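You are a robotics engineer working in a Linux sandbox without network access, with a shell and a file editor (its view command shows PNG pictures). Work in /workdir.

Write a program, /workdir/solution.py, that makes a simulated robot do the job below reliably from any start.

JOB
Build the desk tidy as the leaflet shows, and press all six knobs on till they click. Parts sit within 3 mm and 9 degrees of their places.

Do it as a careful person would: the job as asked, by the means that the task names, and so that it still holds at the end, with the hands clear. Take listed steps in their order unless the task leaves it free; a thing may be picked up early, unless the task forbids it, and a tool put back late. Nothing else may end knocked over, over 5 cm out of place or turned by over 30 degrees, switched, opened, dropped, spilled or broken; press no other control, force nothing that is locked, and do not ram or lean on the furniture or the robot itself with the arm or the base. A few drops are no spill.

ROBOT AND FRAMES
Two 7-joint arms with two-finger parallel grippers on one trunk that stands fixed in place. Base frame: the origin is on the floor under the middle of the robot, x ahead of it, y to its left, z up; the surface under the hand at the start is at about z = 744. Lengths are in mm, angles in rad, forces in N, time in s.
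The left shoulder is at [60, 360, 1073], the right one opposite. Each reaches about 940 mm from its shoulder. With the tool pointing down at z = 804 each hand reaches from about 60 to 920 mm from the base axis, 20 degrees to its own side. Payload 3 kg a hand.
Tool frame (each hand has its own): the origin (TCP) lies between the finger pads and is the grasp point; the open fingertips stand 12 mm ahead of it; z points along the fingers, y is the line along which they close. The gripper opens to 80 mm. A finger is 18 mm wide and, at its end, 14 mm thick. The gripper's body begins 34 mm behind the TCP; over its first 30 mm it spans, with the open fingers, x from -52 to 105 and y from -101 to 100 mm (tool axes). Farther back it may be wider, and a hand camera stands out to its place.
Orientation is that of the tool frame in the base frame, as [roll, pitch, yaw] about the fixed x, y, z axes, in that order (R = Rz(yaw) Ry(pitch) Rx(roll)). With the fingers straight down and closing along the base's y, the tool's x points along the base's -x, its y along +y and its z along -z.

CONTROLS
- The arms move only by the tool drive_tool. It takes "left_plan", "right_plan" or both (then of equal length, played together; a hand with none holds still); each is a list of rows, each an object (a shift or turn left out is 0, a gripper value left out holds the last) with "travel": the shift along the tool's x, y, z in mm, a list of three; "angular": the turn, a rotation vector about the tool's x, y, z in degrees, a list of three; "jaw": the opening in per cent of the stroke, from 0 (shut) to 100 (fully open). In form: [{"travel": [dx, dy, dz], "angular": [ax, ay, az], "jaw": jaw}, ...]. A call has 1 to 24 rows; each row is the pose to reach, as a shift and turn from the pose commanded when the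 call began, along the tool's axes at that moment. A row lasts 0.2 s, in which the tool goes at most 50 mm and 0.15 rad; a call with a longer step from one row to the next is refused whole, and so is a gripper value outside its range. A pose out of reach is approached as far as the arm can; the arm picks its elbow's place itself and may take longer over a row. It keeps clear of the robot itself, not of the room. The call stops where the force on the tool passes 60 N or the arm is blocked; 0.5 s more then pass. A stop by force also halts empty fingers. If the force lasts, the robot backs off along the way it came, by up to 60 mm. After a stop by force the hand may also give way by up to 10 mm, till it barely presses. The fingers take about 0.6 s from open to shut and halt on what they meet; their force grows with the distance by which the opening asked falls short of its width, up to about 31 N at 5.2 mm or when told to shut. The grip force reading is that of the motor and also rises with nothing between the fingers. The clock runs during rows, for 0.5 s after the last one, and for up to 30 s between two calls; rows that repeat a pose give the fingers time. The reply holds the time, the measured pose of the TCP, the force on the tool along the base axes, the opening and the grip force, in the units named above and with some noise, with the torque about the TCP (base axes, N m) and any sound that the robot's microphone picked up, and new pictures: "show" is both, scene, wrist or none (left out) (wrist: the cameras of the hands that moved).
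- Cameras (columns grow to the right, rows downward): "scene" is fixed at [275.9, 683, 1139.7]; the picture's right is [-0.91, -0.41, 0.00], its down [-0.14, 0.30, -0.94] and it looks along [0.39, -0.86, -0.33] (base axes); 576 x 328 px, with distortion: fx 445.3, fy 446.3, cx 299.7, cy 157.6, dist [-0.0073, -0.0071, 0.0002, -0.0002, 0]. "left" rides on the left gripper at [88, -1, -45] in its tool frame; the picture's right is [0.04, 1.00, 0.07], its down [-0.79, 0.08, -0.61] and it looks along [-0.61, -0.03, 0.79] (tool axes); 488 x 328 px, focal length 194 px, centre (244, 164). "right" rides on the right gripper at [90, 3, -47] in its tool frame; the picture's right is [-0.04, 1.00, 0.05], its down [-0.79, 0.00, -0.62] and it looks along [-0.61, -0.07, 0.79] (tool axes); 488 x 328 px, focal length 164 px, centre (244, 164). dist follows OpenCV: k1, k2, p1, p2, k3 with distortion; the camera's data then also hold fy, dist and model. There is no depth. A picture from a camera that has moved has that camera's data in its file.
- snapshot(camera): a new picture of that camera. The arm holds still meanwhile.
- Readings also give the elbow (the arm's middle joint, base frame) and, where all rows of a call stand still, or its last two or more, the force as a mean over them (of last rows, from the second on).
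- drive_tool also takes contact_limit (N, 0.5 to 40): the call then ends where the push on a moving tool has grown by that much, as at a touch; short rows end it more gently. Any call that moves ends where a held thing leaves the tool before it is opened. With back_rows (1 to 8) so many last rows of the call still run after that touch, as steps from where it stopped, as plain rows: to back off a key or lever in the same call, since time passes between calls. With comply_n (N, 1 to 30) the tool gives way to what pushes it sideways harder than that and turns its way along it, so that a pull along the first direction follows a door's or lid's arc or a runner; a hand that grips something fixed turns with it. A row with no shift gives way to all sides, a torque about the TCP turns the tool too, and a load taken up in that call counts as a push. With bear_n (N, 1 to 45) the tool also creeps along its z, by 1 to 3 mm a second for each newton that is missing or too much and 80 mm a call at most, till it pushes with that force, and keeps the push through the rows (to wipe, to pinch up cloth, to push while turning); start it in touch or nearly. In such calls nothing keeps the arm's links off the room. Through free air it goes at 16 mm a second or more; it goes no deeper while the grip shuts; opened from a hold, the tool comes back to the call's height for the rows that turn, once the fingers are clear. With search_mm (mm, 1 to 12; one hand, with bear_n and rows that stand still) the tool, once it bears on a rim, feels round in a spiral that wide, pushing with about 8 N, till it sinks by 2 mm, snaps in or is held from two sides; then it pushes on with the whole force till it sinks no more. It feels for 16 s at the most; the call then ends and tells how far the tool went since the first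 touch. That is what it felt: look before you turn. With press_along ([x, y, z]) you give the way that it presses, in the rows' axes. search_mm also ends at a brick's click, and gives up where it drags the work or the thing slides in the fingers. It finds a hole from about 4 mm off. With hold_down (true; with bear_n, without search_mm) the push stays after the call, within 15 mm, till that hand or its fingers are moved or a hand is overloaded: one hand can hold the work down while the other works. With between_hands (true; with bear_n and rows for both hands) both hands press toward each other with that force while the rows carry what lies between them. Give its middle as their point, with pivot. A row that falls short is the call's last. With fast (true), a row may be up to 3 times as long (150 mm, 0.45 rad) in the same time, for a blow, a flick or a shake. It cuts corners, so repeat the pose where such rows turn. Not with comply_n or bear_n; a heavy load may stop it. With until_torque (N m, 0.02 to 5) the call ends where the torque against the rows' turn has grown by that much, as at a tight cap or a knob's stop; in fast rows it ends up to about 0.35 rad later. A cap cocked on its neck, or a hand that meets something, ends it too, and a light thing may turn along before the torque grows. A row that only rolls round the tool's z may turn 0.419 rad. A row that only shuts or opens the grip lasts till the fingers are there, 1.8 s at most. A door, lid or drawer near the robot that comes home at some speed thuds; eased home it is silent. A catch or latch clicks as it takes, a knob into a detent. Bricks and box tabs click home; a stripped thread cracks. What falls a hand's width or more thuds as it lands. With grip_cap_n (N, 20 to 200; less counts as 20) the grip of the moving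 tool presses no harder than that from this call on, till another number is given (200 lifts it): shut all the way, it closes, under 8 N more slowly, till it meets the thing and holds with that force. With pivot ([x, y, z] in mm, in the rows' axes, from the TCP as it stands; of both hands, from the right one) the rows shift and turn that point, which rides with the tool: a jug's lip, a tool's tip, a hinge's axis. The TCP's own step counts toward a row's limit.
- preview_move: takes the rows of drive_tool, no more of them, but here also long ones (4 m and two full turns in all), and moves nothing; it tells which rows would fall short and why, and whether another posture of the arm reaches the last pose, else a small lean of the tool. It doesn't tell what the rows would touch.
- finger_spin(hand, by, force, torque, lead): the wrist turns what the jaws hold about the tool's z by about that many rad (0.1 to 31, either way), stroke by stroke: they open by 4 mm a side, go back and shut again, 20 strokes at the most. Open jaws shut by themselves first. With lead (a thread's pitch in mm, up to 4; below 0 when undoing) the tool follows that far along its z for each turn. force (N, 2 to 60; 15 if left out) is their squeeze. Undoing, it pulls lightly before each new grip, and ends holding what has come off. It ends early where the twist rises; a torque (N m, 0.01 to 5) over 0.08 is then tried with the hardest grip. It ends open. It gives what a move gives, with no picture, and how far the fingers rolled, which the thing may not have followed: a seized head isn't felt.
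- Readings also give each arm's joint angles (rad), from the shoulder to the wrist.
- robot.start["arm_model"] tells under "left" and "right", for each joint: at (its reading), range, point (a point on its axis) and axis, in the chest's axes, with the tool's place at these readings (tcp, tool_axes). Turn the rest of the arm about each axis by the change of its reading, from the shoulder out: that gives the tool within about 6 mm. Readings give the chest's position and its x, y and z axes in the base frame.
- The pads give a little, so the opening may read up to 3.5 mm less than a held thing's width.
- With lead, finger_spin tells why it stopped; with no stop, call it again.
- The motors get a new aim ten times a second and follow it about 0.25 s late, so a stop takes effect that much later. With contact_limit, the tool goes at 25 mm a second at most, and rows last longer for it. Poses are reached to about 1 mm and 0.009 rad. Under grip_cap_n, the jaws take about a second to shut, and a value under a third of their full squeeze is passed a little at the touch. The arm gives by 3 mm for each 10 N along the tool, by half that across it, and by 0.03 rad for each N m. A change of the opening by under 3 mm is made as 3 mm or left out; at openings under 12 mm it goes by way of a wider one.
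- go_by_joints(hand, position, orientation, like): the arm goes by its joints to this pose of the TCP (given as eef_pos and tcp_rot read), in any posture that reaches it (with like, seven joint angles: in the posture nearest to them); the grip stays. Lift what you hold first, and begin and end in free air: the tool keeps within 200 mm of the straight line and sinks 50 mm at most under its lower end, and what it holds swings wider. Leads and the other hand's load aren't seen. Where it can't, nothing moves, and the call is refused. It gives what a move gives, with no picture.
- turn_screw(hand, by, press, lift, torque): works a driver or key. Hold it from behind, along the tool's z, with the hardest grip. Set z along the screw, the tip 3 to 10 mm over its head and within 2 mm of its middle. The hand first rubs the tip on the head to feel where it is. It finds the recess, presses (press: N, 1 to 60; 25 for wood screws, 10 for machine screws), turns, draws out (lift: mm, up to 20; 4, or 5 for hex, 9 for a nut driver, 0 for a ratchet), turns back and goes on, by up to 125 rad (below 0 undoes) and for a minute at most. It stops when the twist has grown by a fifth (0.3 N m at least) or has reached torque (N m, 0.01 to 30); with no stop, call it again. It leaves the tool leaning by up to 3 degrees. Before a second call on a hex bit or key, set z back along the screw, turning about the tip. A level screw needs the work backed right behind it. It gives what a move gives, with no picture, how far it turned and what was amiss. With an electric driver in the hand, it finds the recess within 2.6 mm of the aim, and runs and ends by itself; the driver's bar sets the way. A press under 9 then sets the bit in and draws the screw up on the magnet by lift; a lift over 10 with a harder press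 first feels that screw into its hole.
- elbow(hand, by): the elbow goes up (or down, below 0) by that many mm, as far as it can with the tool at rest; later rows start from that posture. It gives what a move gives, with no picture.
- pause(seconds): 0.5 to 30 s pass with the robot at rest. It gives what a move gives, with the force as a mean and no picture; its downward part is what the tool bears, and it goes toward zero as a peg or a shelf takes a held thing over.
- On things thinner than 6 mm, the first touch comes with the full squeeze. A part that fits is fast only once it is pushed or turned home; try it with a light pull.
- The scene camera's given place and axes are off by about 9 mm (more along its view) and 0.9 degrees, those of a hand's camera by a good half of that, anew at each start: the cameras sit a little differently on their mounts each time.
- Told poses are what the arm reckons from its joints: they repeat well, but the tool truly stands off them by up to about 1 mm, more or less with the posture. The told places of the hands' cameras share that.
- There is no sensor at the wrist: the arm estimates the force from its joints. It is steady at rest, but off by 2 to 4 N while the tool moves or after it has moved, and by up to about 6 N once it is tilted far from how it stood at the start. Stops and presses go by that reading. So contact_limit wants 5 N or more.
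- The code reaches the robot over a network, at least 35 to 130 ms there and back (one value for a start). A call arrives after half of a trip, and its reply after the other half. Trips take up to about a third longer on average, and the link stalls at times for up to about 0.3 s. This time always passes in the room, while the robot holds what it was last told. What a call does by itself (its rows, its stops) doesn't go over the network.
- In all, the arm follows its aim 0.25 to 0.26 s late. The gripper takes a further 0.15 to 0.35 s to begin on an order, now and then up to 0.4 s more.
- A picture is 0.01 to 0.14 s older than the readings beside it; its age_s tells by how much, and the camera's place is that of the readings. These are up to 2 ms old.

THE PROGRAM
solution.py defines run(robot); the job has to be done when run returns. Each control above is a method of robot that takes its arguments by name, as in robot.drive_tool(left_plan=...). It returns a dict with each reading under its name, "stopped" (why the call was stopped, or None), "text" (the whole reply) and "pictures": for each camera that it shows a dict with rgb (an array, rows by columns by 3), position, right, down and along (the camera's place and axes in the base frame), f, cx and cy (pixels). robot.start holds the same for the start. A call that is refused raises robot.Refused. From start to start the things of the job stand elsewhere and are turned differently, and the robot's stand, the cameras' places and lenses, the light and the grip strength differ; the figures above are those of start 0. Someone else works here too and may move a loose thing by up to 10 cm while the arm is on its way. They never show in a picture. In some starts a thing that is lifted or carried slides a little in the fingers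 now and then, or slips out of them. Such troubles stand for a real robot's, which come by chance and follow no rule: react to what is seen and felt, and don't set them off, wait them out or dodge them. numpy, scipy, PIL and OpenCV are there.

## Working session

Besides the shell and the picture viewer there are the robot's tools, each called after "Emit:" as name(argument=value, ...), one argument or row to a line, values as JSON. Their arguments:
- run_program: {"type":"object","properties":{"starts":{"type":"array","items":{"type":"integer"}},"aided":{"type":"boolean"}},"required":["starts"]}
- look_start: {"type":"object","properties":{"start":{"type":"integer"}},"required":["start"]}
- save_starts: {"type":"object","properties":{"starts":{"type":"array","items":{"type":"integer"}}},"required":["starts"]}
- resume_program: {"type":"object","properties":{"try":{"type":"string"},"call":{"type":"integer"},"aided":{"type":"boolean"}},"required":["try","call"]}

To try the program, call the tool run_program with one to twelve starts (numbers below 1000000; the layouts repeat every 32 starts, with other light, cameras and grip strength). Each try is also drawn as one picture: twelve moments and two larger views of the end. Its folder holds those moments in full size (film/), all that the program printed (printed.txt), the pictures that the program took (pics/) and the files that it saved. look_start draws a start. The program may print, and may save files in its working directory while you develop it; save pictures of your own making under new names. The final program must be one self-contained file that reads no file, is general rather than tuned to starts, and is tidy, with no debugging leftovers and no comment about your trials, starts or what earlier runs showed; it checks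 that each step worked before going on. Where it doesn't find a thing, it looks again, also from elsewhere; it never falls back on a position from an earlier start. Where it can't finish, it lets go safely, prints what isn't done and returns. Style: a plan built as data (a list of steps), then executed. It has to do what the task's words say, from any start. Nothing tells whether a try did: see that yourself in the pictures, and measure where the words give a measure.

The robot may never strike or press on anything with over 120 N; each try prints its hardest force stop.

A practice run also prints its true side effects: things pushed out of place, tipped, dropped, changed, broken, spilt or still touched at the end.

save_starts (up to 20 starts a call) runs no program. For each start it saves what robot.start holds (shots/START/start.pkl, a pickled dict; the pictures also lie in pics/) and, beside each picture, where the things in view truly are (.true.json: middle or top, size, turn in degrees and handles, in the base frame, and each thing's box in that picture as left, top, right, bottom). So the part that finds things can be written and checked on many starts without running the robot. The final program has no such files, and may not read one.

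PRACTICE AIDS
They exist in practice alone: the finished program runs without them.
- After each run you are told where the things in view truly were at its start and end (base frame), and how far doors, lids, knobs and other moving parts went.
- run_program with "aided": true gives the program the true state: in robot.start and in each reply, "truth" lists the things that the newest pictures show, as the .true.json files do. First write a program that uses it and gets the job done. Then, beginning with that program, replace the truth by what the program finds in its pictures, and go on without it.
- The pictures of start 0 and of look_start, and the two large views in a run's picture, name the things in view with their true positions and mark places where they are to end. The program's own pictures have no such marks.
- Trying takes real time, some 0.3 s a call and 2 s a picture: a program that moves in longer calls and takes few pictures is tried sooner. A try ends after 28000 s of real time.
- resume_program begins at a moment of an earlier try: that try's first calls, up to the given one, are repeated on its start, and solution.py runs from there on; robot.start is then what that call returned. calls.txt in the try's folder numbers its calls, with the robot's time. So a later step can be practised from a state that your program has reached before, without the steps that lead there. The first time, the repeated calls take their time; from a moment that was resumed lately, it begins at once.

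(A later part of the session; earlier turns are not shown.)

```bash
cd /workdir && cat src/50_find.py
```

```text
# ---------------------------------------------------------------- finding the kit

TABLE_HEIGHT = 744.0


def plane(pose, xs, ys):
    """A grid of points on the pose's xy plane, rows along x."""
    x, y = np.meshgrid(xs, ys, indexing="ij")
    return moved(pose, np.stack([x, y, 0 * x], -1)).astype(np.float32)


def blend(views, points, value=lambda layers: layers):
    """Whiteness and colour at the points, or a value made of them, from the views that look down from near by."""
    total, count = 0, 0.1
    for view in views:
        layers = view.layers_at(points)
        rays = view.camera[:3, 3].astype(np.float32) - points
        weight = layers[..., 3:] * np.square(200 * rays[..., 2:] / np.square(rays).sum(-1, keepdims=True))
        total, count = total + weight * value(layers[..., :3]), count + weight
    return total / count


def rough_kit(views):
    """The kit's pose to about a centimetre, from the pattern of the blue mat."""
    cell = 5.0
    xs, ys = np.arange(150, 1100, cell), np.arange(-800, 800, cell)
    ground = plane(shift(z=TABLE_HEIGHT + MAT_THICKNESS), xs, ys)
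    total, count = 0, 0
    for view in views:
        layers = view.layers_at(ground)
        blue, seen = layers[..., 2] - layers[..., 1], layers[..., 3].copy()
        blue -= cv2.blur(blue * seen, (41, 41)) / (cv2.blur(seen, (41, 41)) + 1e-3)
        total, count = total + seen * np.clip(blue, -0.3, 0.3), count + seen
    picture = (total / (count + 0.5)).astype(np.float32)
    us, vs = np.arange(-260, 261, cell), np.arange(-400, 401, cell)
    matches = []
    for heading in np.arange(-36, 36.1, 1.5):
        x, y, _ = np.moveaxis(plane(turn(Z, -heading), us, vs), -1, 0) / 0.96
        rack = (abs(x) < 105) & (abs(abs(y) - RACK_Y) < 36)
        base = (abs(x - BASE_X) < 57) & (abs(y) < 92)
        mat = (abs(x) < MAT_X) & (abs(y) < MAT_Y) & ~rack & ~base
        area = (abs(x) < MAT_X + 40) & (abs(y) < MAT_Y + 50)
        pattern = ((mat - mat[area].mean()) * area).astype(np.float32)
        _, score, _, (j, i) = cv2.minMaxLoc(cv2.matchTemplate(picture, pattern, cv2.TM_CCORR))
        pose = shift(xs[i] - us[0], ys[j] - vs[0], TABLE_HEIGHT + MAT_THICKNESS) @ turn(Z, heading)
        matches.append((pose, score / abs(pattern).sum()))
    return max(matches, key=lambda match: match[1])[0]


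def fit_kit(views, kit, scale, rounds):
    """Fits the kit's pose and scale and both cameras' mounts; returns pose, scale and agreement."""
    nominal = mat_shape() + base_shape()
    lenses = {view.hand: view.lens for view in views}
    sigmas = [15, 15, 15, 0.0005, 0.0005, 0.05, 0.04] + 2 * ([4] * 3 + [0.007] * 3) + [0.25] * 3 * len(views)
    for radii in rounds:
        whole = Thing("kit", nominal.scaled(scale), kit)
        sights = [(view, *visible_marks(view, whole, [])) for view in views]

        def model(values):
            pose = kit @ motion(values[:3], values[3:6]) @ np.diag([1 + values[6]] * 3 + [1])
            errors = {hand: motion(v[:3], v[3:]) for hand, v in zip(HANDS, values[7:19].reshape(2, 6))}
            return [view.matrix(shift(*slack) @ view.camera @ errors[view.hand]) @ pose
                    for view, slack in zip(views, values[19:].reshape(-1, 3))]

        fit = fit_edges(sights, model, sigmas, radii)
        kit, scale = kit @ motion(fit.values[:3], fit.values[3:6]), scale * (1 + fit.values[6])
        for hand, change in zip(HANDS, fit.values[7:19].reshape(2, 6)):
            lenses[hand].error = lenses[hand].error @ motion(change[:3], change[3:])
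    return kit, scale, fit.agreement


def calibrate(views, rough):
    """The kit's pose and scale, fitted from first guesses at several heights till one agrees, or None."""
    for height, scale in itertools.product((-4, -12, 4, -18, 10), (0.96, 1.0, 0.92)):
        for view in views:
            view.lens.error = np.eye(4)
        kit, scale, agreement = fit_kit(views, rough @ shift(z=height), scale,
                                        [(10, 8, 6), (6, 4, 3), (3, 2, 2), (1.5, 1.5)])
        if agreement > 0.8:
            return kit, scale
    return None


def find_leaflet(views, table):
    """The leaflet on its stand: the leaning plane behind the mat on which the views agree most."""
    ys = np.arange(-400, 400, 4)
    details = []
    for view in views:
        white = view.layers[..., 0]
        detail = cv2.GaussianBlur(white, (0, 0), 1) - cv2.GaussianBlur(white, (0, 0), 4)
        details.append(np.clip(detail, -0.15, 0.15) * view.layers[..., 3])

    def sheet(x, heading):
        return table @ shift(x) @ turn(Z, heading) @ turn(Y, LEAFLET_LEAN - 90)

    def accord(place):
        points = plane(sheet(*place), np.arange(10, 200, 4), ys)
        seen = np.array([sample(detail, project(view.matrix().astype(np.float32), points)[0])
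                         for view, detail in zip(views, details)])
        return (np.square(seen.sum(0)) - np.square(seen).sum(0)) / (np.square(seen).sum(0).mean(0) + 0.01)

    best = (215, 0)
    coarse, fine = (np.arange(-80, 81, 8), np.arange(-21, 22, 3)), (np.arange(-6, 7, 2), np.arange(-2, 2.1, 0.5))
    for xs, headings in (coarse, fine):
        best = max(itertools.product(best[0] + xs, best[1] + headings), key=lambda place: accord(place).mean())
    ys = np.arange(-450, 450)
    white = np.median(blend(views, plane(sheet(*best), np.arange(10, 150, 2), ys))[..., 0], 0)
    lines = ndimage.maximum_filter1d(np.clip(ndimage.gaussian_filter1d(white, 4) - white, 0, 0.08), 2)
    middle, column = max(itertools.product(range(-200, 200), np.arange(115, 150, 0.5)),
                         key=lambda c: np.interp(c[0] + c[1] * LEAFLET_LINES, ys, lines).sum())
    shape = block((-5, 2.25 * column), around(0, 1.57 * column), (-100, 1))
    return Thing("leaflet", shape, sheet(*best) @ shift(y=middle))


# ---------------------------------------------------------------- finding the parts

CELL = 2.0
SURE = 0.85


def nearest_views(views, point, others, count=10):
    showing = [view for view in views if view.shows(point[None], others)[0]]
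    return sorted(showing, key=lambda view: length(view.camera[:3, 3] - point))[:count]


def local_mean(picture, inside, heading=0.0):
    """The picture's mean over the region inside(x, y), turned to the heading, around each place."""
    span = np.arange(-46, 47, CELL)
    x, y, _ = np.moveaxis(plane(turn(Z, -heading), span, span), -1, 0)
    kernel = inside(x, y).astype(np.float32)
    return cv2.filter2D(np.float32(picture), -1, kernel / kernel.sum())


def ring_mean(picture, inner, outer):
    return local_mean(picture, lambda x, y: (inner <= np.hypot(x, y)) & (np.hypot(x, y) < outer))


def peaks(score, least):
    return list(zip(*np.nonzero((score == ndimage.maximum_filter(score, 11)) & (score > least))))


def standing_posts(views, ground, scale):
    """Scores, places and first guesses where the views show a post's end with its dark bore."""
    points = ground + np.float32(scale * POST_LENGTH * Z)
    white = blend(views, points)[..., 0]
    face = ring_mean(white, 5, 11)
    bore = face - ring_mean(white, 0, 2.5)
    score = np.minimum(bore, 0.4 * bore + 3 * (face - ring_mean(white, 16, 22)))
    angles = np.linspace(0, 2 * np.pi, 48, endpoint=False)
    circle = scale * np.c_[np.cos(angles), np.sin(angles), 0 * angles]
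    for peak in peaks(score, 0.15):
        rim = blend(views, points[peak] + np.array([9 * circle, 11 * circle, 13 * circle]))[..., 0]
        heading = np.angle((rim * np.exp(4j * angles)).sum(), deg=True) / 4 + 45
        middle = points[peak] - scale * POST_LENGTH / 2 * Z
        yield score[peak], middle, [shift(*middle) @ turn(Z, heading)]


def best_change(merit, probes, frame, bounds, order, seed):
    """The pose near the frame at which the probes, rows of x, y, z and weight, gather the most merit.

    The bounds are those of three shifts and of three turns about the axes in this order.
    """
    def loss(changes):
        turns = Rotation.from_euler(order, changes[3:].T).as_matrix()
        points = probes[:, :3] @ turns.transpose(0, 2, 1) + changes[:3].T[:, None]
        return -merit(moved(frame, points).astype(np.float32)) @ probes[:, 3]

    best = differential_evolution(loss, bounds, popsize=30, maxiter=50, recombination=0.9, seed=seed,
                                  polish=False, vectorized=True, updating="deferred").x
    return frame @ motion(best[:3], Rotation.from_euler(order, best[3:]).as_rotvec())


def align_stripes(views, scale, face, seed):
    """The post whose upper face, near this one, shows its two white stripes best."""
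    across = [(-17, -0.5), (-13, -1), (-9.5, 1.2), (-4.5, 1.2), (0, -1.8), (4.5, 1.2), (9.5, 1.2), (13, -1), (17, -0.5)]
    probes = [(x, y, 0, weight) for x in range(-32, 33, 8) for y, weight in across]
    probes += [(side * x, y, 0, weight) for side in (1, -1) for x, weight in ((38, 2), (42, -2)) for y in (-7, 7)]
    bounds = [(-15, 15), (-9, 9), (-13, 22), (-0.8, 0.8), (-0.8, 0.8), (-0.25, 0.25)]
    face = best_change(lambda points: blend(views, points)[..., 0], scale * np.array(probes), face, bounds, "xyz", seed)
    return face @ shift(z=-scale * POST_WIDTH / 2) @ turn(Y, 90)


def lying_posts(views, ground, scale):
    """Scores, places and first guesses where the views show the two white stripes of a post's side."""
    def bands(heading, offset, half):
        return [local_mean(white, lambda x, y: (abs(x) < 38) & (abs(y - offset) < half), heading + a) for a in (0, 180)]

    points = ground + np.float32(scale * POST_WIDTH * Z)
    white = blend(views, points)[..., 0]
    headings = np.arange(0, 180, 10)
    scores = [np.minimum(*bands(heading, 7, 3)) - np.maximum(*bands(heading, 18, 5)) for heading in headings]
    score, best = np.max(scores, 0), np.argmax(scores, 0)
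    for peak in peaks(score, 0.08):
        face = shift(*points[peak]) @ turn(Z, headings[best[peak]])
        align = partial(align_stripes, nearest_views(views, points[peak], []), scale, face)
        yield score[peak], points[peak], map(align, range(2))


def loose_knobs(views, ground, scale):
    """Scores, places and first guesses where the views show a spot of the knobs' colour."""
    points = ground + np.float32(scale * KNOB_HEIGHT / 2 * Z)
    tint = blend(views, points)[..., 1:] @ unit(COLOURS["knob"])
    spot = ring_mean(tint, 0, 11)
    score = np.minimum(spot - 0.3, spot - ring_mean(tint, 18, 24))
    attitudes = [np.eye(4), turn(Y, 180)] + [turn(Z, a) @ turn(Y, b) for b in (90, 35, 145) for a in range(0, 360, 60)]
    for peak in peaks(score, 0.2):
        yield score[peak], points[peak], [shift(*points[peak]) @ attitude for attitude in attitudes]


def loose_panels(kind, views, ground, scale):
    """Scores, places and first guesses where the views agree on a patch of this panel's colour."""
    def likeness(views, points):
        colour = COLOURS[kind]
        return blend(views, points, lambda v: np.exp(-np.square(length(v[..., None, 1:] - colour) / 0.4)))[..., 0]

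    ring = scale * np.array(PANEL_OUTLINES[kind], float)
    middle = (0, ring[ring[:, 1] > 20, 1].mean() / 2)
    rim = np.array(prism_marks(ring - middle, 0, 0, 7, False))
    probes = np.vstack([np.c_[rim[:, 0] + out * rim[:, 2], np.full(len(rim), weight)]
                        for out, weight in ((-10, 0.6), (-2.5, 1), (2.5, -1))])

    def guesses(point):
        bounds = [(-20, 20), (-20, 20), (-15, 15), (-3.2, 3.2), (-1.7, 1.7), (-1.7, 1.7)]
        merit = partial(likeness, nearest_views(views, point, [], 6))
        for seed in range(2):
            face = best_change(merit, probes, shift(*point), bounds, "zyx", seed)
            for flip, angle in itertools.product((0, 180) if kind == "yellow" else (0,), range(0, 360, 90)):
                yield face @ turn(Y, flip) @ turn(Z, angle) @ shift(*np.negative(middle)) @ turn(X, -90)

    for height in (PANEL_THICKNESS, 35, 85):
        points = ground + np.float32(scale * height * Z)
        score = ring_mean(likeness(views, points), 0, 18)
        for peak in peaks(score, max(0.2, 0.7 * score.max())):
            yield score[peak], points[peak], guesses(points[peak])


def colour_of(panel, views, others):
    points = plane(panel.pose @ turn(X, 90), (-21, -17, 17, 21), (22, 26, 30, 34)).reshape(-1, 3)
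    others = [other for other in others if other is not panel]
    seen = [view.layers_at(points[None])[0, view.shows(points, others), 1:3] for view in views]
    return np.median(np.vstack(seen + [(0, 0)]), 0)


class Scene:
    """Where the kit, the leaflet and all parts are."""

    def __init__(self, views, kit, scale):
        self.scale = scale
        shapes = {kind: panel_shape(outline) for kind, outline in PANEL_OUTLINES.items()}
        shapes.update(post=post_shape(), knob=knob_shape(), mat=mat_shape(), base=base_shape())
        self.shapes = {kind: shape.scaled(scale) for kind, shape in shapes.items()}
        self.mat, self.base = self.thing("mat", kit), self.thing("base", kit)
        self.table = Thing("table", block((-900, 900), (-1200, 1200), (-40, 0)), self.place(0, 0, -MAT_THICKNESS))
        self.leaflet = find_leaflet(views, self.table.pose)
        self.parts = []

    @property
    def kit(self):
        return self.mat.pose

    def thing(self, kind, pose):
        return Thing(kind, self.shapes[kind], pose)

    def place(self, x, y, z, heading=0.0):
        """The pose at these nominal coordinates of the kit."""
        return self.kit @ shift(*self.scale * np.array([x, y, z])) @ turn(Z, heading)

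    def others(self, *left_out):
        return [thing for thing in [self.table, self.mat, self.base, self.leaflet, *self.parts]
                if thing not in left_out]

    def obstacles(self, *left_out):
        return np.vstack([thing.boxes for thing in self.others(*left_out)])

    def on_mat(self, *left_out):
        """The mat and all that rides on it."""
        back, border = inverse(self.kit), self.scale * np.array([MAT_X, MAT_Y])
        return [self.mat, self.base] + [part for part in self.parts if part not in left_out
                                        and (abs(moved(back, part.middle)[:2]) < border).all()]

    def built_in(self, kind=None):
        return [part for part in self.parts if part.built_in and kind in (None, part.kind)]

    def slots(self):
        return [self.place(x, y, RACK_FLOOR, heading) for x, y in RACK_SLOTS for heading in (90, -90)]

    def slot_of(self, pose):
        """The pose in which a panel stands straight in the rack's slot that it is in, or None."""
        for slot in self.slots():
            within = inverse(slot) @ pose
            if (abs(within[:3, 3]) < (8, 4, 4)).all() and length(rotation_of(within)) < 0.15:
                return slot @ shift(within[0, 3])
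        return None

    def as_gripped(self, part):
        """The pose that the part takes between level fingers."""
        if part.kind in PANEL_OUTLINES:
            slot = self.slot_of(part.pose)
            return part.pose if slot is None else slot
        if abs(part.pose[2, 2]) < 0.98:
            return along(part.position, part.pose[:3, 2])
        return nudged(part.pose, np.r_[0, 0, 0, cross(part.pose[:3, 2], np.sign(part.pose[2, 2]) * Z)])

    def loose(self, kind):
        return [part for part in self.parts if part.kind == kind and not part.built_in]

    def missing(self, kind):
        return STOCK[kind] - sum(part.kind == kind for part in self.parts)

    def hover(self, thing):
        """How far the thing's edges are from what could bear it; below 0 they sink in."""
        tips = np.vstack([np.vstack(thing.shape.solids) * (1, 1, share) for share in (1, 0.7, 0.4, 0.1)])
        tips = np.array([box(*np.c_[tip, tip]) for tip in tips])
        return clearance(moved_boxes(thing.pose, tips), self.obstacles(thing, self.leaflet))

    def settle(self, thing):
        """Stands a thing that seems to rest flat exactly on the level under it."""
        upward = abs(thing.pose[2, :3]).argmax()
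        axis = thing.pose[:3, upward] * np.sign(thing.pose[2, upward])
        if degrees_between(axis, Z) < (9 if thing.kind == "knob" and upward == 2 else 2.5):
            thing.pose = nudged(thing.pose, np.r_[0, 0, 0, cross(axis, self.kit[:3, 2])])
        foot = moved(inverse(self.kit) @ thing.pose, np.vstack(thing.shape.solids))[:, 2].min()
        error = min(self.scale * np.array(LEVELS) - foot, key=abs)
        if abs(error) < 2:
            thing.pose = shift(z=error) @ thing.pose
        return thing

    def best_fit(self, kind, guesses, views, sigmas):
        """The thing that the best of the first guesses leads to, and how credible it is (0 to 1)."""
        def attempts():
            yield from itertools.product(guesses, (2.5, 5))
            if best[1] > 0.55 and kind != "knob":
                changes = [turn(X, 3), turn(X, -3)] + [shift(*far * axis) for axis in (Y, X, Z) for far in (3, -3)]
                yield from ((best[0].pose @ change, 2.5) for change in changes)

        views = nearest_views(views, self.thing(kind, guesses[0]).middle + 8 * Z, self.others())
        best = (None, 0.0)
        for guess, radius in attempts():
            thing = self.thing(kind, guess)
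            fit_thing(thing, views, self.others(), sigmas, (radius, 0.8 * radius, 2))
            fit = fit_thing(thing, views, self.others(), sigmas, (2, 1.5))
            hover = self.hover(thing)
            unsupported = max(0, (hover if kind in PANEL_OUTLINES else abs(hover)) - 1.5)
            credit = fit.agreement * min(1, fit.count / 40) - 0.05 * unsupported
            if credit > best[1]:
                best = (thing, credit)
            if credit > (0.95 if kind == "knob" else SURE):
                break
        return best

    def find_racked_panels(self, views):
        """Tells by colour which panel stands in which slot of the racks, and fits each."""
        kinds = [kind for kind in PANEL_OUTLINES for _ in range(STOCK[kind])]
        stand_ins = [self.thing("orange", self.place(x, y, RACK_FLOOR, 90)) for x, y in RACK_SLOTS]
        colours = np.array([colour_of(panel, views, stand_ins) for panel in stand_ins])
        unlike = length(colours[:, None] - [COLOURS[kind] for kind in kinds])
        for panel, k in zip(stand_ins, linear_sum_assignment(unlike)[1]):
            self.parts.append(self.thing(kinds[k], panel.pose))
        for panel in self.parts[-len(kinds):]:
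            self.parts.remove(panel)
            guesses = [panel.pose @ turn(Z, a) for a in (0, 180)]
            found, agreement = self.best_fit(panel.kind, guesses, views, (2, 1, 0.5, 0.03, 0.01, 0.02))
            if agreement > 0.6:
                self.parts.append(self.settle(found))

    def forget_moved(self, views):
        """Drops the loose parts that the views do not show where they were."""
        for part in [part for part in self.parts if not part.built_in]:
            near = [view for view in views if length(view.camera[:3, 3] - part.middle) < 300]
            trial = self.thing(part.kind, part.pose)
            fit = fit_thing(trial, near, self.others(part), (1, 1, 1, 0.03, 0.03, 0.03))
            if fit.count > 60 and fit.agreement < 0.45:
                self.parts.remove(part)

    def candidates(self, kind, views, hints):
        """Places with first guesses for a part of this kind: the hinted poses, then the likeliest in the views."""
        for pose in [*hints, *self.slots() * (kind in PANEL_OUTLINES)]:
            yield self.thing(kind, pose).middle, [pose]
        finders = {"post": [standing_posts, lying_posts], "knob": [loose_knobs]}
        grounds = [plane(self.place(0, 0, z), np.arange(-290, 290, CELL), np.arange(-530, 530, CELL))
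                   for z in (0, -MAT_THICKNESS, BASE_TOP, RACK_TOP)]
        likeliest = []
        for finder in finders.get(kind, [partial(loose_panels, kind)]):
            found = [one for ground in grounds for one in finder(views, ground, self.scale) if self.vacant(one[1])]
            likeliest += sorted(found, key=lambda one: -one[0])[:35]
        for _, point, guesses in sorted(likeliest, key=lambda one: -one[0]):
            yield point, guesses

    def vacant(self, point):
        taken = np.vstack([thing.boxes for thing in [self.leaflet, *self.parts]])
        return clearance(np.array([box(*np.c_[point, point])]), taken) > 3

    def find_loose(self, kind, views, least, hints=()):
        """Adds the missing parts of this kind that the views show for sure, or else with the least credit."""
        doubtful = []
        for point, guesses in self.candidates(kind, views, hints):
            if self.vacant(point):
                found, credit = self.best_fit(kind, list(guesses), views, (4, 4, 6, 0.2, 0.2, 0.3))
                if credit > SURE:
                    self.add_if_new(found, views)
                elif credit > least:
                    doubtful.append((credit, found))
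            if not self.missing(kind):
                return
        for _, found in sorted(doubtful, key=lambda one: -one[0]):
            self.add_if_new(found, views)

    def add_if_new(self, thing, views):
        """Adds the thing if it can be a part that is not known yet. It may have pushed the leaflet back."""
        if thing.kind in PANEL_OUTLINES and length(colour_of(thing, views, self.others()) - COLOURS[thing.kind]) > 0.5:
            return
        in_front = moved(inverse(self.leaflet.pose), thing.middle)[2] > 3
        overlap = min(0, clearance(thing.boxes, self.leaflet.boxes))
        apart = all(length(thing.middle - other.middle) > 8 and clearance(thing.boxes, other.boxes) > -6
                    for other in self.parts)
        if self.missing(thing.kind) and apart and (in_front or overlap > -6):
            self.parts.append(self.settle(thing))
            self.leaflet.pose = self.leaflet.pose @ shift(z=overlap * in_front)
```

```bash
cd /workdir && cat src/30_fit.py src/40_arms.py
```

```text
# ---------------------------------------------------------------- fitting shapes to pictures


@dataclass(eq=False)
class Lens:
    """How a hand camera truly sits against its told place."""
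    error: np.ndarray = field(default_factory=lambda: np.eye(4))


class View:
    """One picture of a hand camera, with the fingers that stand in it."""

    def __init__(self, picture, hand, lens, tool, gap):
        self.hand, self.lens, self.tool = hand, lens, tool
        self.told = shift(*picture["position"])
        axes = np.c_[picture["right"], picture["down"], picture["along"]]
        self.told[:3, :3] = Rotation.from_matrix(axes).as_matrix()
        self.inner = np.array([[picture["f"], 0, picture["cx"] - 0.5],
                               [0, picture.get("fy", picture["f"]), picture["cy"] - 0.5], [0, 0, 1]])
        self.rgb = np.asarray(picture["rgb"], np.float32)
        if picture.get("dist") is not None:
            self.rgb = cv2.undistort(self.rgb, self.inner, np.asarray(picture["dist"], float))
        self.gripper = [Thing("finger", FINGER, tool @ turn(Z, a) @ shift(y=gap / 2 - 1, z=1)) for a in (0, 180)]
        self.gripper.append(Thing("palm", PALM, tool))

    @property
    def camera(self):
        return self.told @ self.lens.error

    def move(self, change):
        self.told, self.tool = change @ self.told, change @ self.tool
        for thing in self.gripper:
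            thing.pose = change @ thing.pose

    def matrix(self, camera=None):
        """The 3x4 projection, with the calibrated camera or a trial one."""
        return self.inner @ inverse(self.camera if camera is None else camera)[:3]

    def shows(self, points, things=()):
        """Which points lie in the picture and behind neither the things nor the fingers."""
        pixels, depth = project(self.matrix(), points)
        seen = (depth > 20) & (pixels > 3).all(1) & (pixels < np.array(self.rgb.shape[1::-1]) - 4).all(1)
        eye = self.camera[:3, 3]
        for thing in [*self.gripper, *things]:
            back = inverse(thing.pose)
            seen[seen] = ~thing.shape.hides(moved(back, eye), moved(back, points[seen]))
        return seen

    @cached_property
    def layers(self):
        """For each pixel: how much whiter it is than its surroundings, its colour, and its weight."""
        free = np.ones(self.rgb.shape[:2], np.float32)
        for thing in self.gripper:
            for solid in thing.shape.solids:
                pixels = project(self.matrix() @ thing.pose, solid)[0].clip(-3000, 3000)
                cv2.fillConvexPoly(free, cv2.convexHull(pixels.round().astype(np.int32)), 0)
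        weight = cv2.blur(cv2.erode(free, np.ones((7, 7)), borderValue=0), (7, 7))
        logs = np.log(self.rgb + 10)
        white = logs.min(2) - cv2.GaussianBlur(logs.min(2), (0, 0), 15)
        return np.dstack([white, logs[..., ::2] - logs[..., 1:2], weight])

    def layers_at(self, points):
        return sample(self.layers, project(self.matrix().astype(np.float32), points)[0])


def project(matrix, points):
    rays = points @ matrix[:, :3].T + matrix[:, 3]
    return rays[..., :2] / np.maximum(rays[..., 2:], 1e-3), rays[..., 2]


def sample(image, pixels, outside=0.0, smooth=cv2.INTER_LINEAR):
    """The image's values at a two-dimensional array of pixel places."""
    return cv2.remap(image, pixels.astype(np.float32), None, smooth, borderValue=(outside,) * 4)


def knob_outline(eye, scale):
    """Points and directions of a knob's outline and hole as seen from the eye, in the knob's frame."""
    angles = np.linspace(0, 2 * np.pi, 40, endpoint=False)
    cloud = scale * np.vstack([np.c_[r * np.cos(angles), r * np.sin(angles), np.full(40, z)]
                               for r, z in KNOB_PROFILE])
    seen = moved(inverse(along(eye, -eye)), cloud)
    flat = seen[:, :2] / seen[:, 2:]
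    ring = ConvexHull(flat).vertices
    ring = np.r_[ring, ring[0]]
    run = np.r_[0, np.cumsum(length(np.diff(flat[ring], axis=0)))]
    stations = (np.arange(40) + 0.5) / 40 * run[-1]
    points = np.array([np.interp(stations, run, cloud[ring, k]) for k in range(3)]).T
    directions = unit(np.diff(cloud[ring], axis=0))[np.searchsorted(run, stations) - 1]
    if unit(eye)[2] < -0.6:
        circle = np.c_[np.cos(angles), np.sin(angles), 0 * angles][::4]
        points = np.r_[points, scale * (KNOB_HOLE * circle - KNOB_HEIGHT / 2 * Z)]
        directions = np.r_[directions, np.cross(Z, circle)]
    return points, directions


def visible_marks(view, thing, others):
    """The thing's edge points and directions (in its own frame) that the view shows cleanly."""
    eye = moved(inverse(thing.pose), view.camera[:3, 3])
    if thing.kind == "knob":
        points, directions = knob_outline(eye, 2 * thing.shape.boxes[0, 4, 2] / KNOB_HEIGHT)
    else:
        marks = thing.shape.marks
        rays = eye - marks[:, 0]
        facing = np.einsum("nij,nj->ni", marks[:, 2:4], unit(rays))
        breadth = facing * marks[:, 4, :2] * (view.inner[0, 0] / length(rays))[:, None]
        keep = (facing > 0.02).any(1) & ~((breadth > 0.3) & (breadth < 1.8)).any(1)
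        keep[keep] = ~thing.shape.hides(eye, marks[keep, 0])
        points, directions = marks[keep, 0], marks[keep, 1]
    seen = view.shows(moved(thing.pose, points), [other for other in others if other is not thing])
    return points[seen], directions[seen]


def find_edges(view, matrix, points, directions, radius):
    """For each edge point: the nearby edge in the picture, its normal, and its contrast."""
    pixels = project(matrix, points)[0]
    tangents = unit(project(matrix, points + 0.5 * directions)[0] - pixels)
    normals = tangents[:, ::-1] * [1, -1]
    offsets = np.arange(-radius - 1, radius + 1.01, 0.5)
    line = pixels[:, None] + offsets[:, None] * normals[:, None]
    profile = sum(sample(view.rgb, line + k * tangents[:, None], smooth=cv2.INTER_CUBIC) for k in (-1, 0, 1)) / 3
    slope = length(profile[:, 2:] - profile[:, :-2])
    before, here, after = slope[:, :-2], slope[:, 1:-1], slope[:, 2:]
    offsets = offsets[2:-2]
    merit = ((here >= before) & (here > after)) * here * np.exp(-1.5 * np.square(offsets / radius))
    best = np.arange(len(points)), merit.argmax(1)
    bend = np.minimum(before[best] - 2 * here[best] + after[best], -1e-6)
    found = offsets[best[1]] + np.clip(0.25 * (before[best] - after[best]) / bend, -0.25, 0.25)
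    return pixels + found[:, None] * normals, normals, here[best] * (merit[best] > 0)


@dataclass
class Fit:
    values: np.ndarray
    agreement: float
    count: int


def fit_edges(sights, model, sigmas, radii):
    """Finds the values for which model(values), one projection for each sight, meets the pictures.

    A sight is (view, points, directions); sigmas say how far each value may be from zero,
    and radii how many pixels around each edge are searched in each round.
    """
    sigmas = np.asarray(sigmas, float)
    values, steps = np.zeros(len(sigmas)), np.diag(sigmas * 1e-3)
    used = [i for i, sight in enumerate(sights) if len(sight[1])]
    agreeing = 0
    for radius in radii:
        matrices = np.array(model(values))
        edges = {i: find_edges(sights[i][0], matrices[i], *sights[i][1:], radius) for i in used}
        slopes = np.array([(np.array(model(values + step)) - matrices) / step.sum() for step in steps])
        for tolerance in (radius / 2, radius / 3, radius / 5):
            normal, pull, agreeing = np.diag(sigmas ** -2.0), -values / sigmas ** 2, 0
            matrices = model(values)
            for i in used:
                points, (targets, normals, contrast) = sights[i][1], edges[i]
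                pixels, depth = project(matrices[i], points)
                miss = ((pixels - targets) * normals).sum(1)
                weight = np.clip((contrast - 3) / 15, 0, 1) / np.square(1 + np.square(miss / tolerance) / 2) * 4
                by_ray = np.c_[normals, -(normals * pixels).sum(1)] / depth[:, None]
                by_matrix = by_ray[:, :, None] * np.c_[points, np.ones(len(points))][:, None]
                jacobian = by_matrix.reshape(-1, 12) @ slopes[:, i].reshape(-1, 12).T
                normal += jacobian.T @ (jacobian * weight[:, None])
                pull -= jacobian.T @ (weight * miss)
                agreeing += (np.clip((contrast - 3) / 6, 0, 1) * (abs(miss) < 0.7)).sum()
            values = values + np.linalg.solve(normal, pull)
    count = sum(len(sight[1]) for sight in sights)
    return Fit(values, agreeing / max(count, 1), count)


def fit_thing(thing, views, others, sigmas, radii=(3, 2, 1.5), frame=None):
    """Moves the thing, along and about its own axes or the frame's, to where the views show it."""
    frame = thing.pose if frame is None else frame
    within = inverse(frame) @ thing.pose
    sights = [(view, *visible_marks(view, thing, others)) for view in views]
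    matrices = np.array([view.matrix() @ frame for view in views]).reshape(-1, 3, 4)
    fit = fit_edges(sights, lambda v: matrices @ (motion(v[:3], v[3:]) @ within), sigmas, radii)
    thing.pose = frame @ motion(fit.values[:3], fit.values[3:]) @ within
    return fit


def fit_from(guesses, thing, views, others, sigmas, frame=None, enough=0.85):
    """Fits the thing from each guess in turn till one agrees well enough, and leaves it at the best."""
    results = []
    for thing.pose in guesses:
        results.append((fit_thing(thing, views, others, sigmas, (4, 3, 2, 1.5), frame), thing.pose))
        if results[-1][0].agreement > enough:
            break
    fit, thing.pose = max(results, key=lambda result: result[0].agreement)
    return fit


def register(view, mat, others):
    """Corrects the view's told pose by the mat's edges, and returns how the mat has slid on the table."""
    sights = [(view, *visible_marks(view, mat, others))]
    mount = inverse(view.tool) @ view.camera

    def attempt(x, y):
        def slid(values):
            return mat.pose @ motion((x + values[6], y + values[7], 0), values[8] * Z)

        fit = fit_edges(sights, lambda v: [view.matrix(nudged(view.tool, v) @ mount) @ slid(v)],
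                        [0.5] * 3 + [0.002] * 3 + [0.7, 0.7, 0.003], (5, 4, 3, 2, 1.5))
        return fit, slid(fit.values)

    fit, pose = attempt(0, 0)
    if fit.agreement < 0.75 and fit.count > 30:
        trials = itertools.starmap(attempt, sorted(itertools.product(range(-12, 13, 4), repeat=2), key=length))
        fit, pose = next((trial for trial in trials if trial[0].agreement > 0.85), (fit, pose))
    view.move(nudged(view.tool, fit.values) @ inverse(view.tool))
    return pose @ inverse(mat.pose)


# ---------------------------------------------------------------- the arms

DOWN = np.diag([-1.0, 1, -1, 1])
SHOULDER = {hand: np.array([60.0, 360.0 * SIDE[hand], 1073.0]) for hand in HANDS}
UPPER_ARM, FOREARM, WRIST_OFFSET, TOOL_LENGTH = 326.6, 392.8, 88.0, 207.0
FULL_STRETCH = 713.0
STROKE = 80.0
ROW_TRAVEL, ROW_TURN, ROWS_PER_CALL = 42.0, 0.13, 24
REST = {hand: shift(380, 500 * SIDE[hand], 1040) @ DOWN for hand in HANDS}


@dataclass
class Posture:
    """An estimate, with the elbow up, of how the arm stands at a pose; angles in degrees."""
    wrist: np.ndarray
    forearm: np.ndarray
    stretch: float
    swivel: float
    bend: float
    roll: float

    @property
    def strain(self):
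        """0 for an easy posture, more toward the joints' ends, infinite beyond them."""
        possible = ((270 < self.stretch) & (self.stretch < FULL_STRETCH) & (abs(self.swivel) < 115)
                    & (14 < self.bend) & (self.bend < 150) & (abs(self.roll + 45) < 150))
        excess = [(self.stretch - 680) / 20, (abs(self.swivel) - 60) / 40, (28 - self.bend) / 10,
                  (abs(self.roll + 45) - 120) / 30]
        return np.where(possible, np.maximum(excess, 0).sum(0), np.inf)


def posture(hand, pose):
    """The posture at one pose, or at each of a stack of poses."""
    axis = pose[..., :3, 2]
    flange = pose[..., :3, 3] - TOOL_LENGTH * axis - SHOULDER[hand]
    forearm = unit(unit(flange) - 0.5 * Z)
    for _ in range(4):
        offset = unit(cross(axis, cross(forearm, axis)))
        wrist = flange - WRIST_OFFSET * offset
        stretch = length(wrist)
        cosine = (FOREARM ** 2 + stretch ** 2 - UPPER_ARM ** 2) / (2 * FOREARM * stretch)
        dip = (np.arccos(np.minimum(1.0, cosine)) + np.radians(12.1))[..., None]
        level = unit(cross(Z, wrist))
        forearm = unit(np.cos(dip) * wrist - np.sin(dip) * cross(wrist, level))
    swivel = np.arctan2(dot(axis, level), dot(axis, cross(level, forearm)))
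    roll = np.arctan2(dot(-offset, pose[..., :3, 1]), dot(-offset, pose[..., :3, 0]))
    return Posture(wrist + SHOULDER[hand], forearm, stretch, np.degrees(swivel),
                   degrees_between(forearm, axis), (SIDE[hand] * np.degrees(roll) + 225) % 360 - 225)


def within_reach(hand, pose, stretch=FULL_STRETCH - 1):
    """The pose, drawn level toward the shoulder as far as the arm's length asks."""
    for _ in range(3):
        stance = posture(hand, pose)
        if stance.stretch <= stretch:
            break
        pose = shift(*unit((SHOULDER[hand] - stance.wrist)[:2]) * (stance.stretch - stretch + 0.2)) @ pose
    return pose


def straight(start, goal, step=ROW_TRAVEL):
    """Poses from the start (left out) to the goal, one for each row."""
    change = difference(goal, start)
    count = int(max(length(change[:3]) / step, length(change[3:]) / ROW_TURN)) + 1
    return [nudged(start, change * (i + 1) / count) for i in range(count)]


def sweep(hand, start, goal):
    """Poses from the start (left out) to the goal that roll the wrist the way its joint allows."""
    def lean_and_heading(pose):
        lean = unit(cross(-Z, pose[:3, 2])) * np.arccos(np.clip(-pose[2, 2], -1, 1))
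        upright = motion((0, 0, 0), -lean) @ pose @ DOWN
        heading = np.degrees(np.arctan2(upright[1, 0], upright[0, 0]))
        stance = posture(hand, pose)
        expected = np.degrees(np.arctan2(stance.forearm[1], stance.forearm[0])) + SIDE[hand] * stance.roll
        return np.r_[pose[:3, 3], lean, heading + 360 * round((expected - heading) / 360)]

    first, last = lean_and_heading(start), lean_and_heading(goal)
    change = last - first
    angle = np.hypot(length(change[3:6]), np.radians(change[6]))
    count = int(1.05 * max(length(change[:3]) / ROW_TRAVEL, angle / ROW_TURN)) + 1
    between = [first + change * i / count for i in range(1, count)]
    return [within_reach(hand, motion(v[:3], v[3:6]) @ turn(Z, v[6]) @ DOWN) for v in between] + [goal]


def covariance(travel, angle):
    return np.diag(np.repeat([travel, angle], 3) ** 2.0)


class Arms:
    """The robot's controls in terms of poses in the base frame.

    Rows count from the pose that the robot commands, which it does not tell: `command` is the
    estimate of it and `doubt` its covariance. `bias` is how the tool truly stands off its told pose.
    """

    def __init__(self, robot):
        self.robot, self.reading = robot, robot.start
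        self.bias = {hand: np.zeros(6) for hand in HANDS}
        self.command = {hand: self.told_pose(hand) for hand in HANDS}
        self.doubt = {hand: covariance(0.3, 0.002) for hand in HANDS}
        self.lens = {hand: Lens() for hand in HANDS}
        self.clicks = 0

    def told_pose(self, hand):
        pose = shift(*self.reading[f"{hand}_eef_pos"])
        pose[:3, :3] = Rotation.from_euler("xyz", self.reading[f"{hand}_tcp_rot"]).as_matrix()
        return pose

    def pose(self, hand):
        return nudged(self.told_pose(hand), self.bias[hand])

    def aim(self, hand):
        return nudged(self.command[hand], self.bias[hand])

    def set_pose(self, hand, seen):
        """Takes the pose that a picture has shown as the one in which the tool truly stands."""
        self.bias[hand] = difference(seen, self.told_pose(hand))

    def track(self, hand, sent, doubt):
        """Updates the commanded pose from the one that was sent and the one that is measured."""
        lever = np.eye(6)
        lever[:3, 3:] = np.cross(sent[:3, 3] - self.command[hand][:3, 3], np.eye(3))
        doubt = lever @ self.doubt[hand] @ lever.T + doubt + covariance(0.02, 0.0001)
        miss, load = difference(self.told_pose(hand), sent), max(0, length(self.force(hand)) - 3)
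        noise = covariance(0.5 + 0.6 * load, 0.006 + 0.002 * load) + np.diag(np.square(miss) / 4)
        gain = doubt @ inverse(doubt + noise)
        self.command[hand] = nudged(motion(sent[:3, 3], rotation_of(sent)), gain @ miss)
        self.doubt[hand] = doubt - gain @ doubt

    def lags(self, hand):
        """Whether the tool stands off its commanded pose although nothing holds it back."""
        miss = difference(self.command[hand], self.told_pose(hand)) / np.repeat([2.0, 0.02], 3)
        return abs(miss).max() > 1 and length(self.force(hand)) < 6

    def gap(self, hand):
        return self.reading[f"{hand}_finger_gap"]

    def force(self, hand):
        return np.array(self.reading[f"{hand}_ft_force"], float)

    def listen(self, reply):
        """Counts the knobs that click home, less those that pop off again."""
        for sound in re.findall("snap|click|pop", str(reply.get("heard"))):
            self.clicks += -1 if sound == "pop" else 1

    def look(self, hand):
        reply = self.robot.snapshot(camera=hand)
        self.listen(reply)
        return View(reply["pictures"][hand], hand, self.lens[hand], self.told_pose(hand), self.gap(hand))

    def play(self, hand, poses, gap=None, **options):
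        """One call with a row for each pose; returns why it ended early, if it did."""
        sent = [self.command[hand]] + [nudged(pose, -self.bias[hand]) for pose in poses]
        steps = inverse(sent[0]) @ sent[1:]
        rows = [{"travel": s[:3, 3].tolist(), "angular": np.degrees(rotation_of(s)).tolist()} for s in steps]
        if gap is not None:
            rows[0]["jaw"] = float(np.clip(100 * gap / STROKE, 0, 100))
        self.reading = self.robot.drive_tool(**{f"{hand}_plan": rows}, **options)
        self.listen(self.reading)
        stopped = self.reading["stopped"] or next((key for key in self.reading if "out of reach" in key), None)
        if "bear_n" in options:
            self.track(hand, self.told_pose(hand), covariance(10, 0.01))
        elif not stopped:
            self.track(hand, sent[-1], 0)
        elif "row's line" in stopped:
            row = 1 + length(np.array(sent)[1:, :3, 3] - self.told_pose(hand)[:3, 3]).argmin()
            way = difference(sent[row], sent[row - 1])
            self.track(hand, sent[row], 4 * np.outer(way, way))
        else:
            self.track(hand, self.told_pose(hand), covariance(3, 0.01))
        return stopped

    def drive(self, hand, waypoints, step=ROW_TRAVEL, gap=None, settle=1, **options):
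        """Goes through the waypoints, and returns why the robot stopped early, if it did."""
        poses = [self.aim(hand)]
        for waypoint in waypoints:
            poses += straight(poses[-1], waypoint, step)
        poses = poses[1:] + poses[-1:] * settle
        for first in range(0, len(poses), ROWS_PER_CALL):
            stopped = self.play(hand, poses[first:first + ROWS_PER_CALL], gap, **options)
            if stopped:
                return stopped
        for doubt in (0, covariance(3, 0.01), 0):
            if self.lags(hand) and not options and not stopped:
                self.doubt[hand] += doubt
                stopped = self.play(hand, poses[-1:] * 3)
        return stopped

    def swing(self, hand, goal, **options):
        """Goes to the goal through free air."""
        return self.drive(hand, sweep(hand, self.aim(hand), goal), **options)

    def twisted(self, hand):
        return abs(self.reading[f"{hand}_joint angles"][2]) > 0.45

    def untwist(self, hand):
        """Brings the elbow back on top if the arm can, with the tool in free air."""
        angles = np.array(self.reading[f"{hand}_joint angles"])
        like = angles + angles[2] * np.array([np.cos(angles[1]), 0, -1, 0, np.sin(angles[1]), 0, 0])
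        sent = self.told_pose(hand)
        with suppress(self.robot.Refused):
            self.reading = self.robot.go_by_joints(hand=hand, position=self.reading[f"{hand}_eef_pos"],
                                                   orientation=self.reading[f"{hand}_tcp_rot"], like=like.tolist())
            self.track(hand, sent, covariance(0.5, 0.004))

    def set_gap(self, hand, gap):
        self.drive(hand, [], gap=gap, settle=2)
        return self.gap(hand)
```

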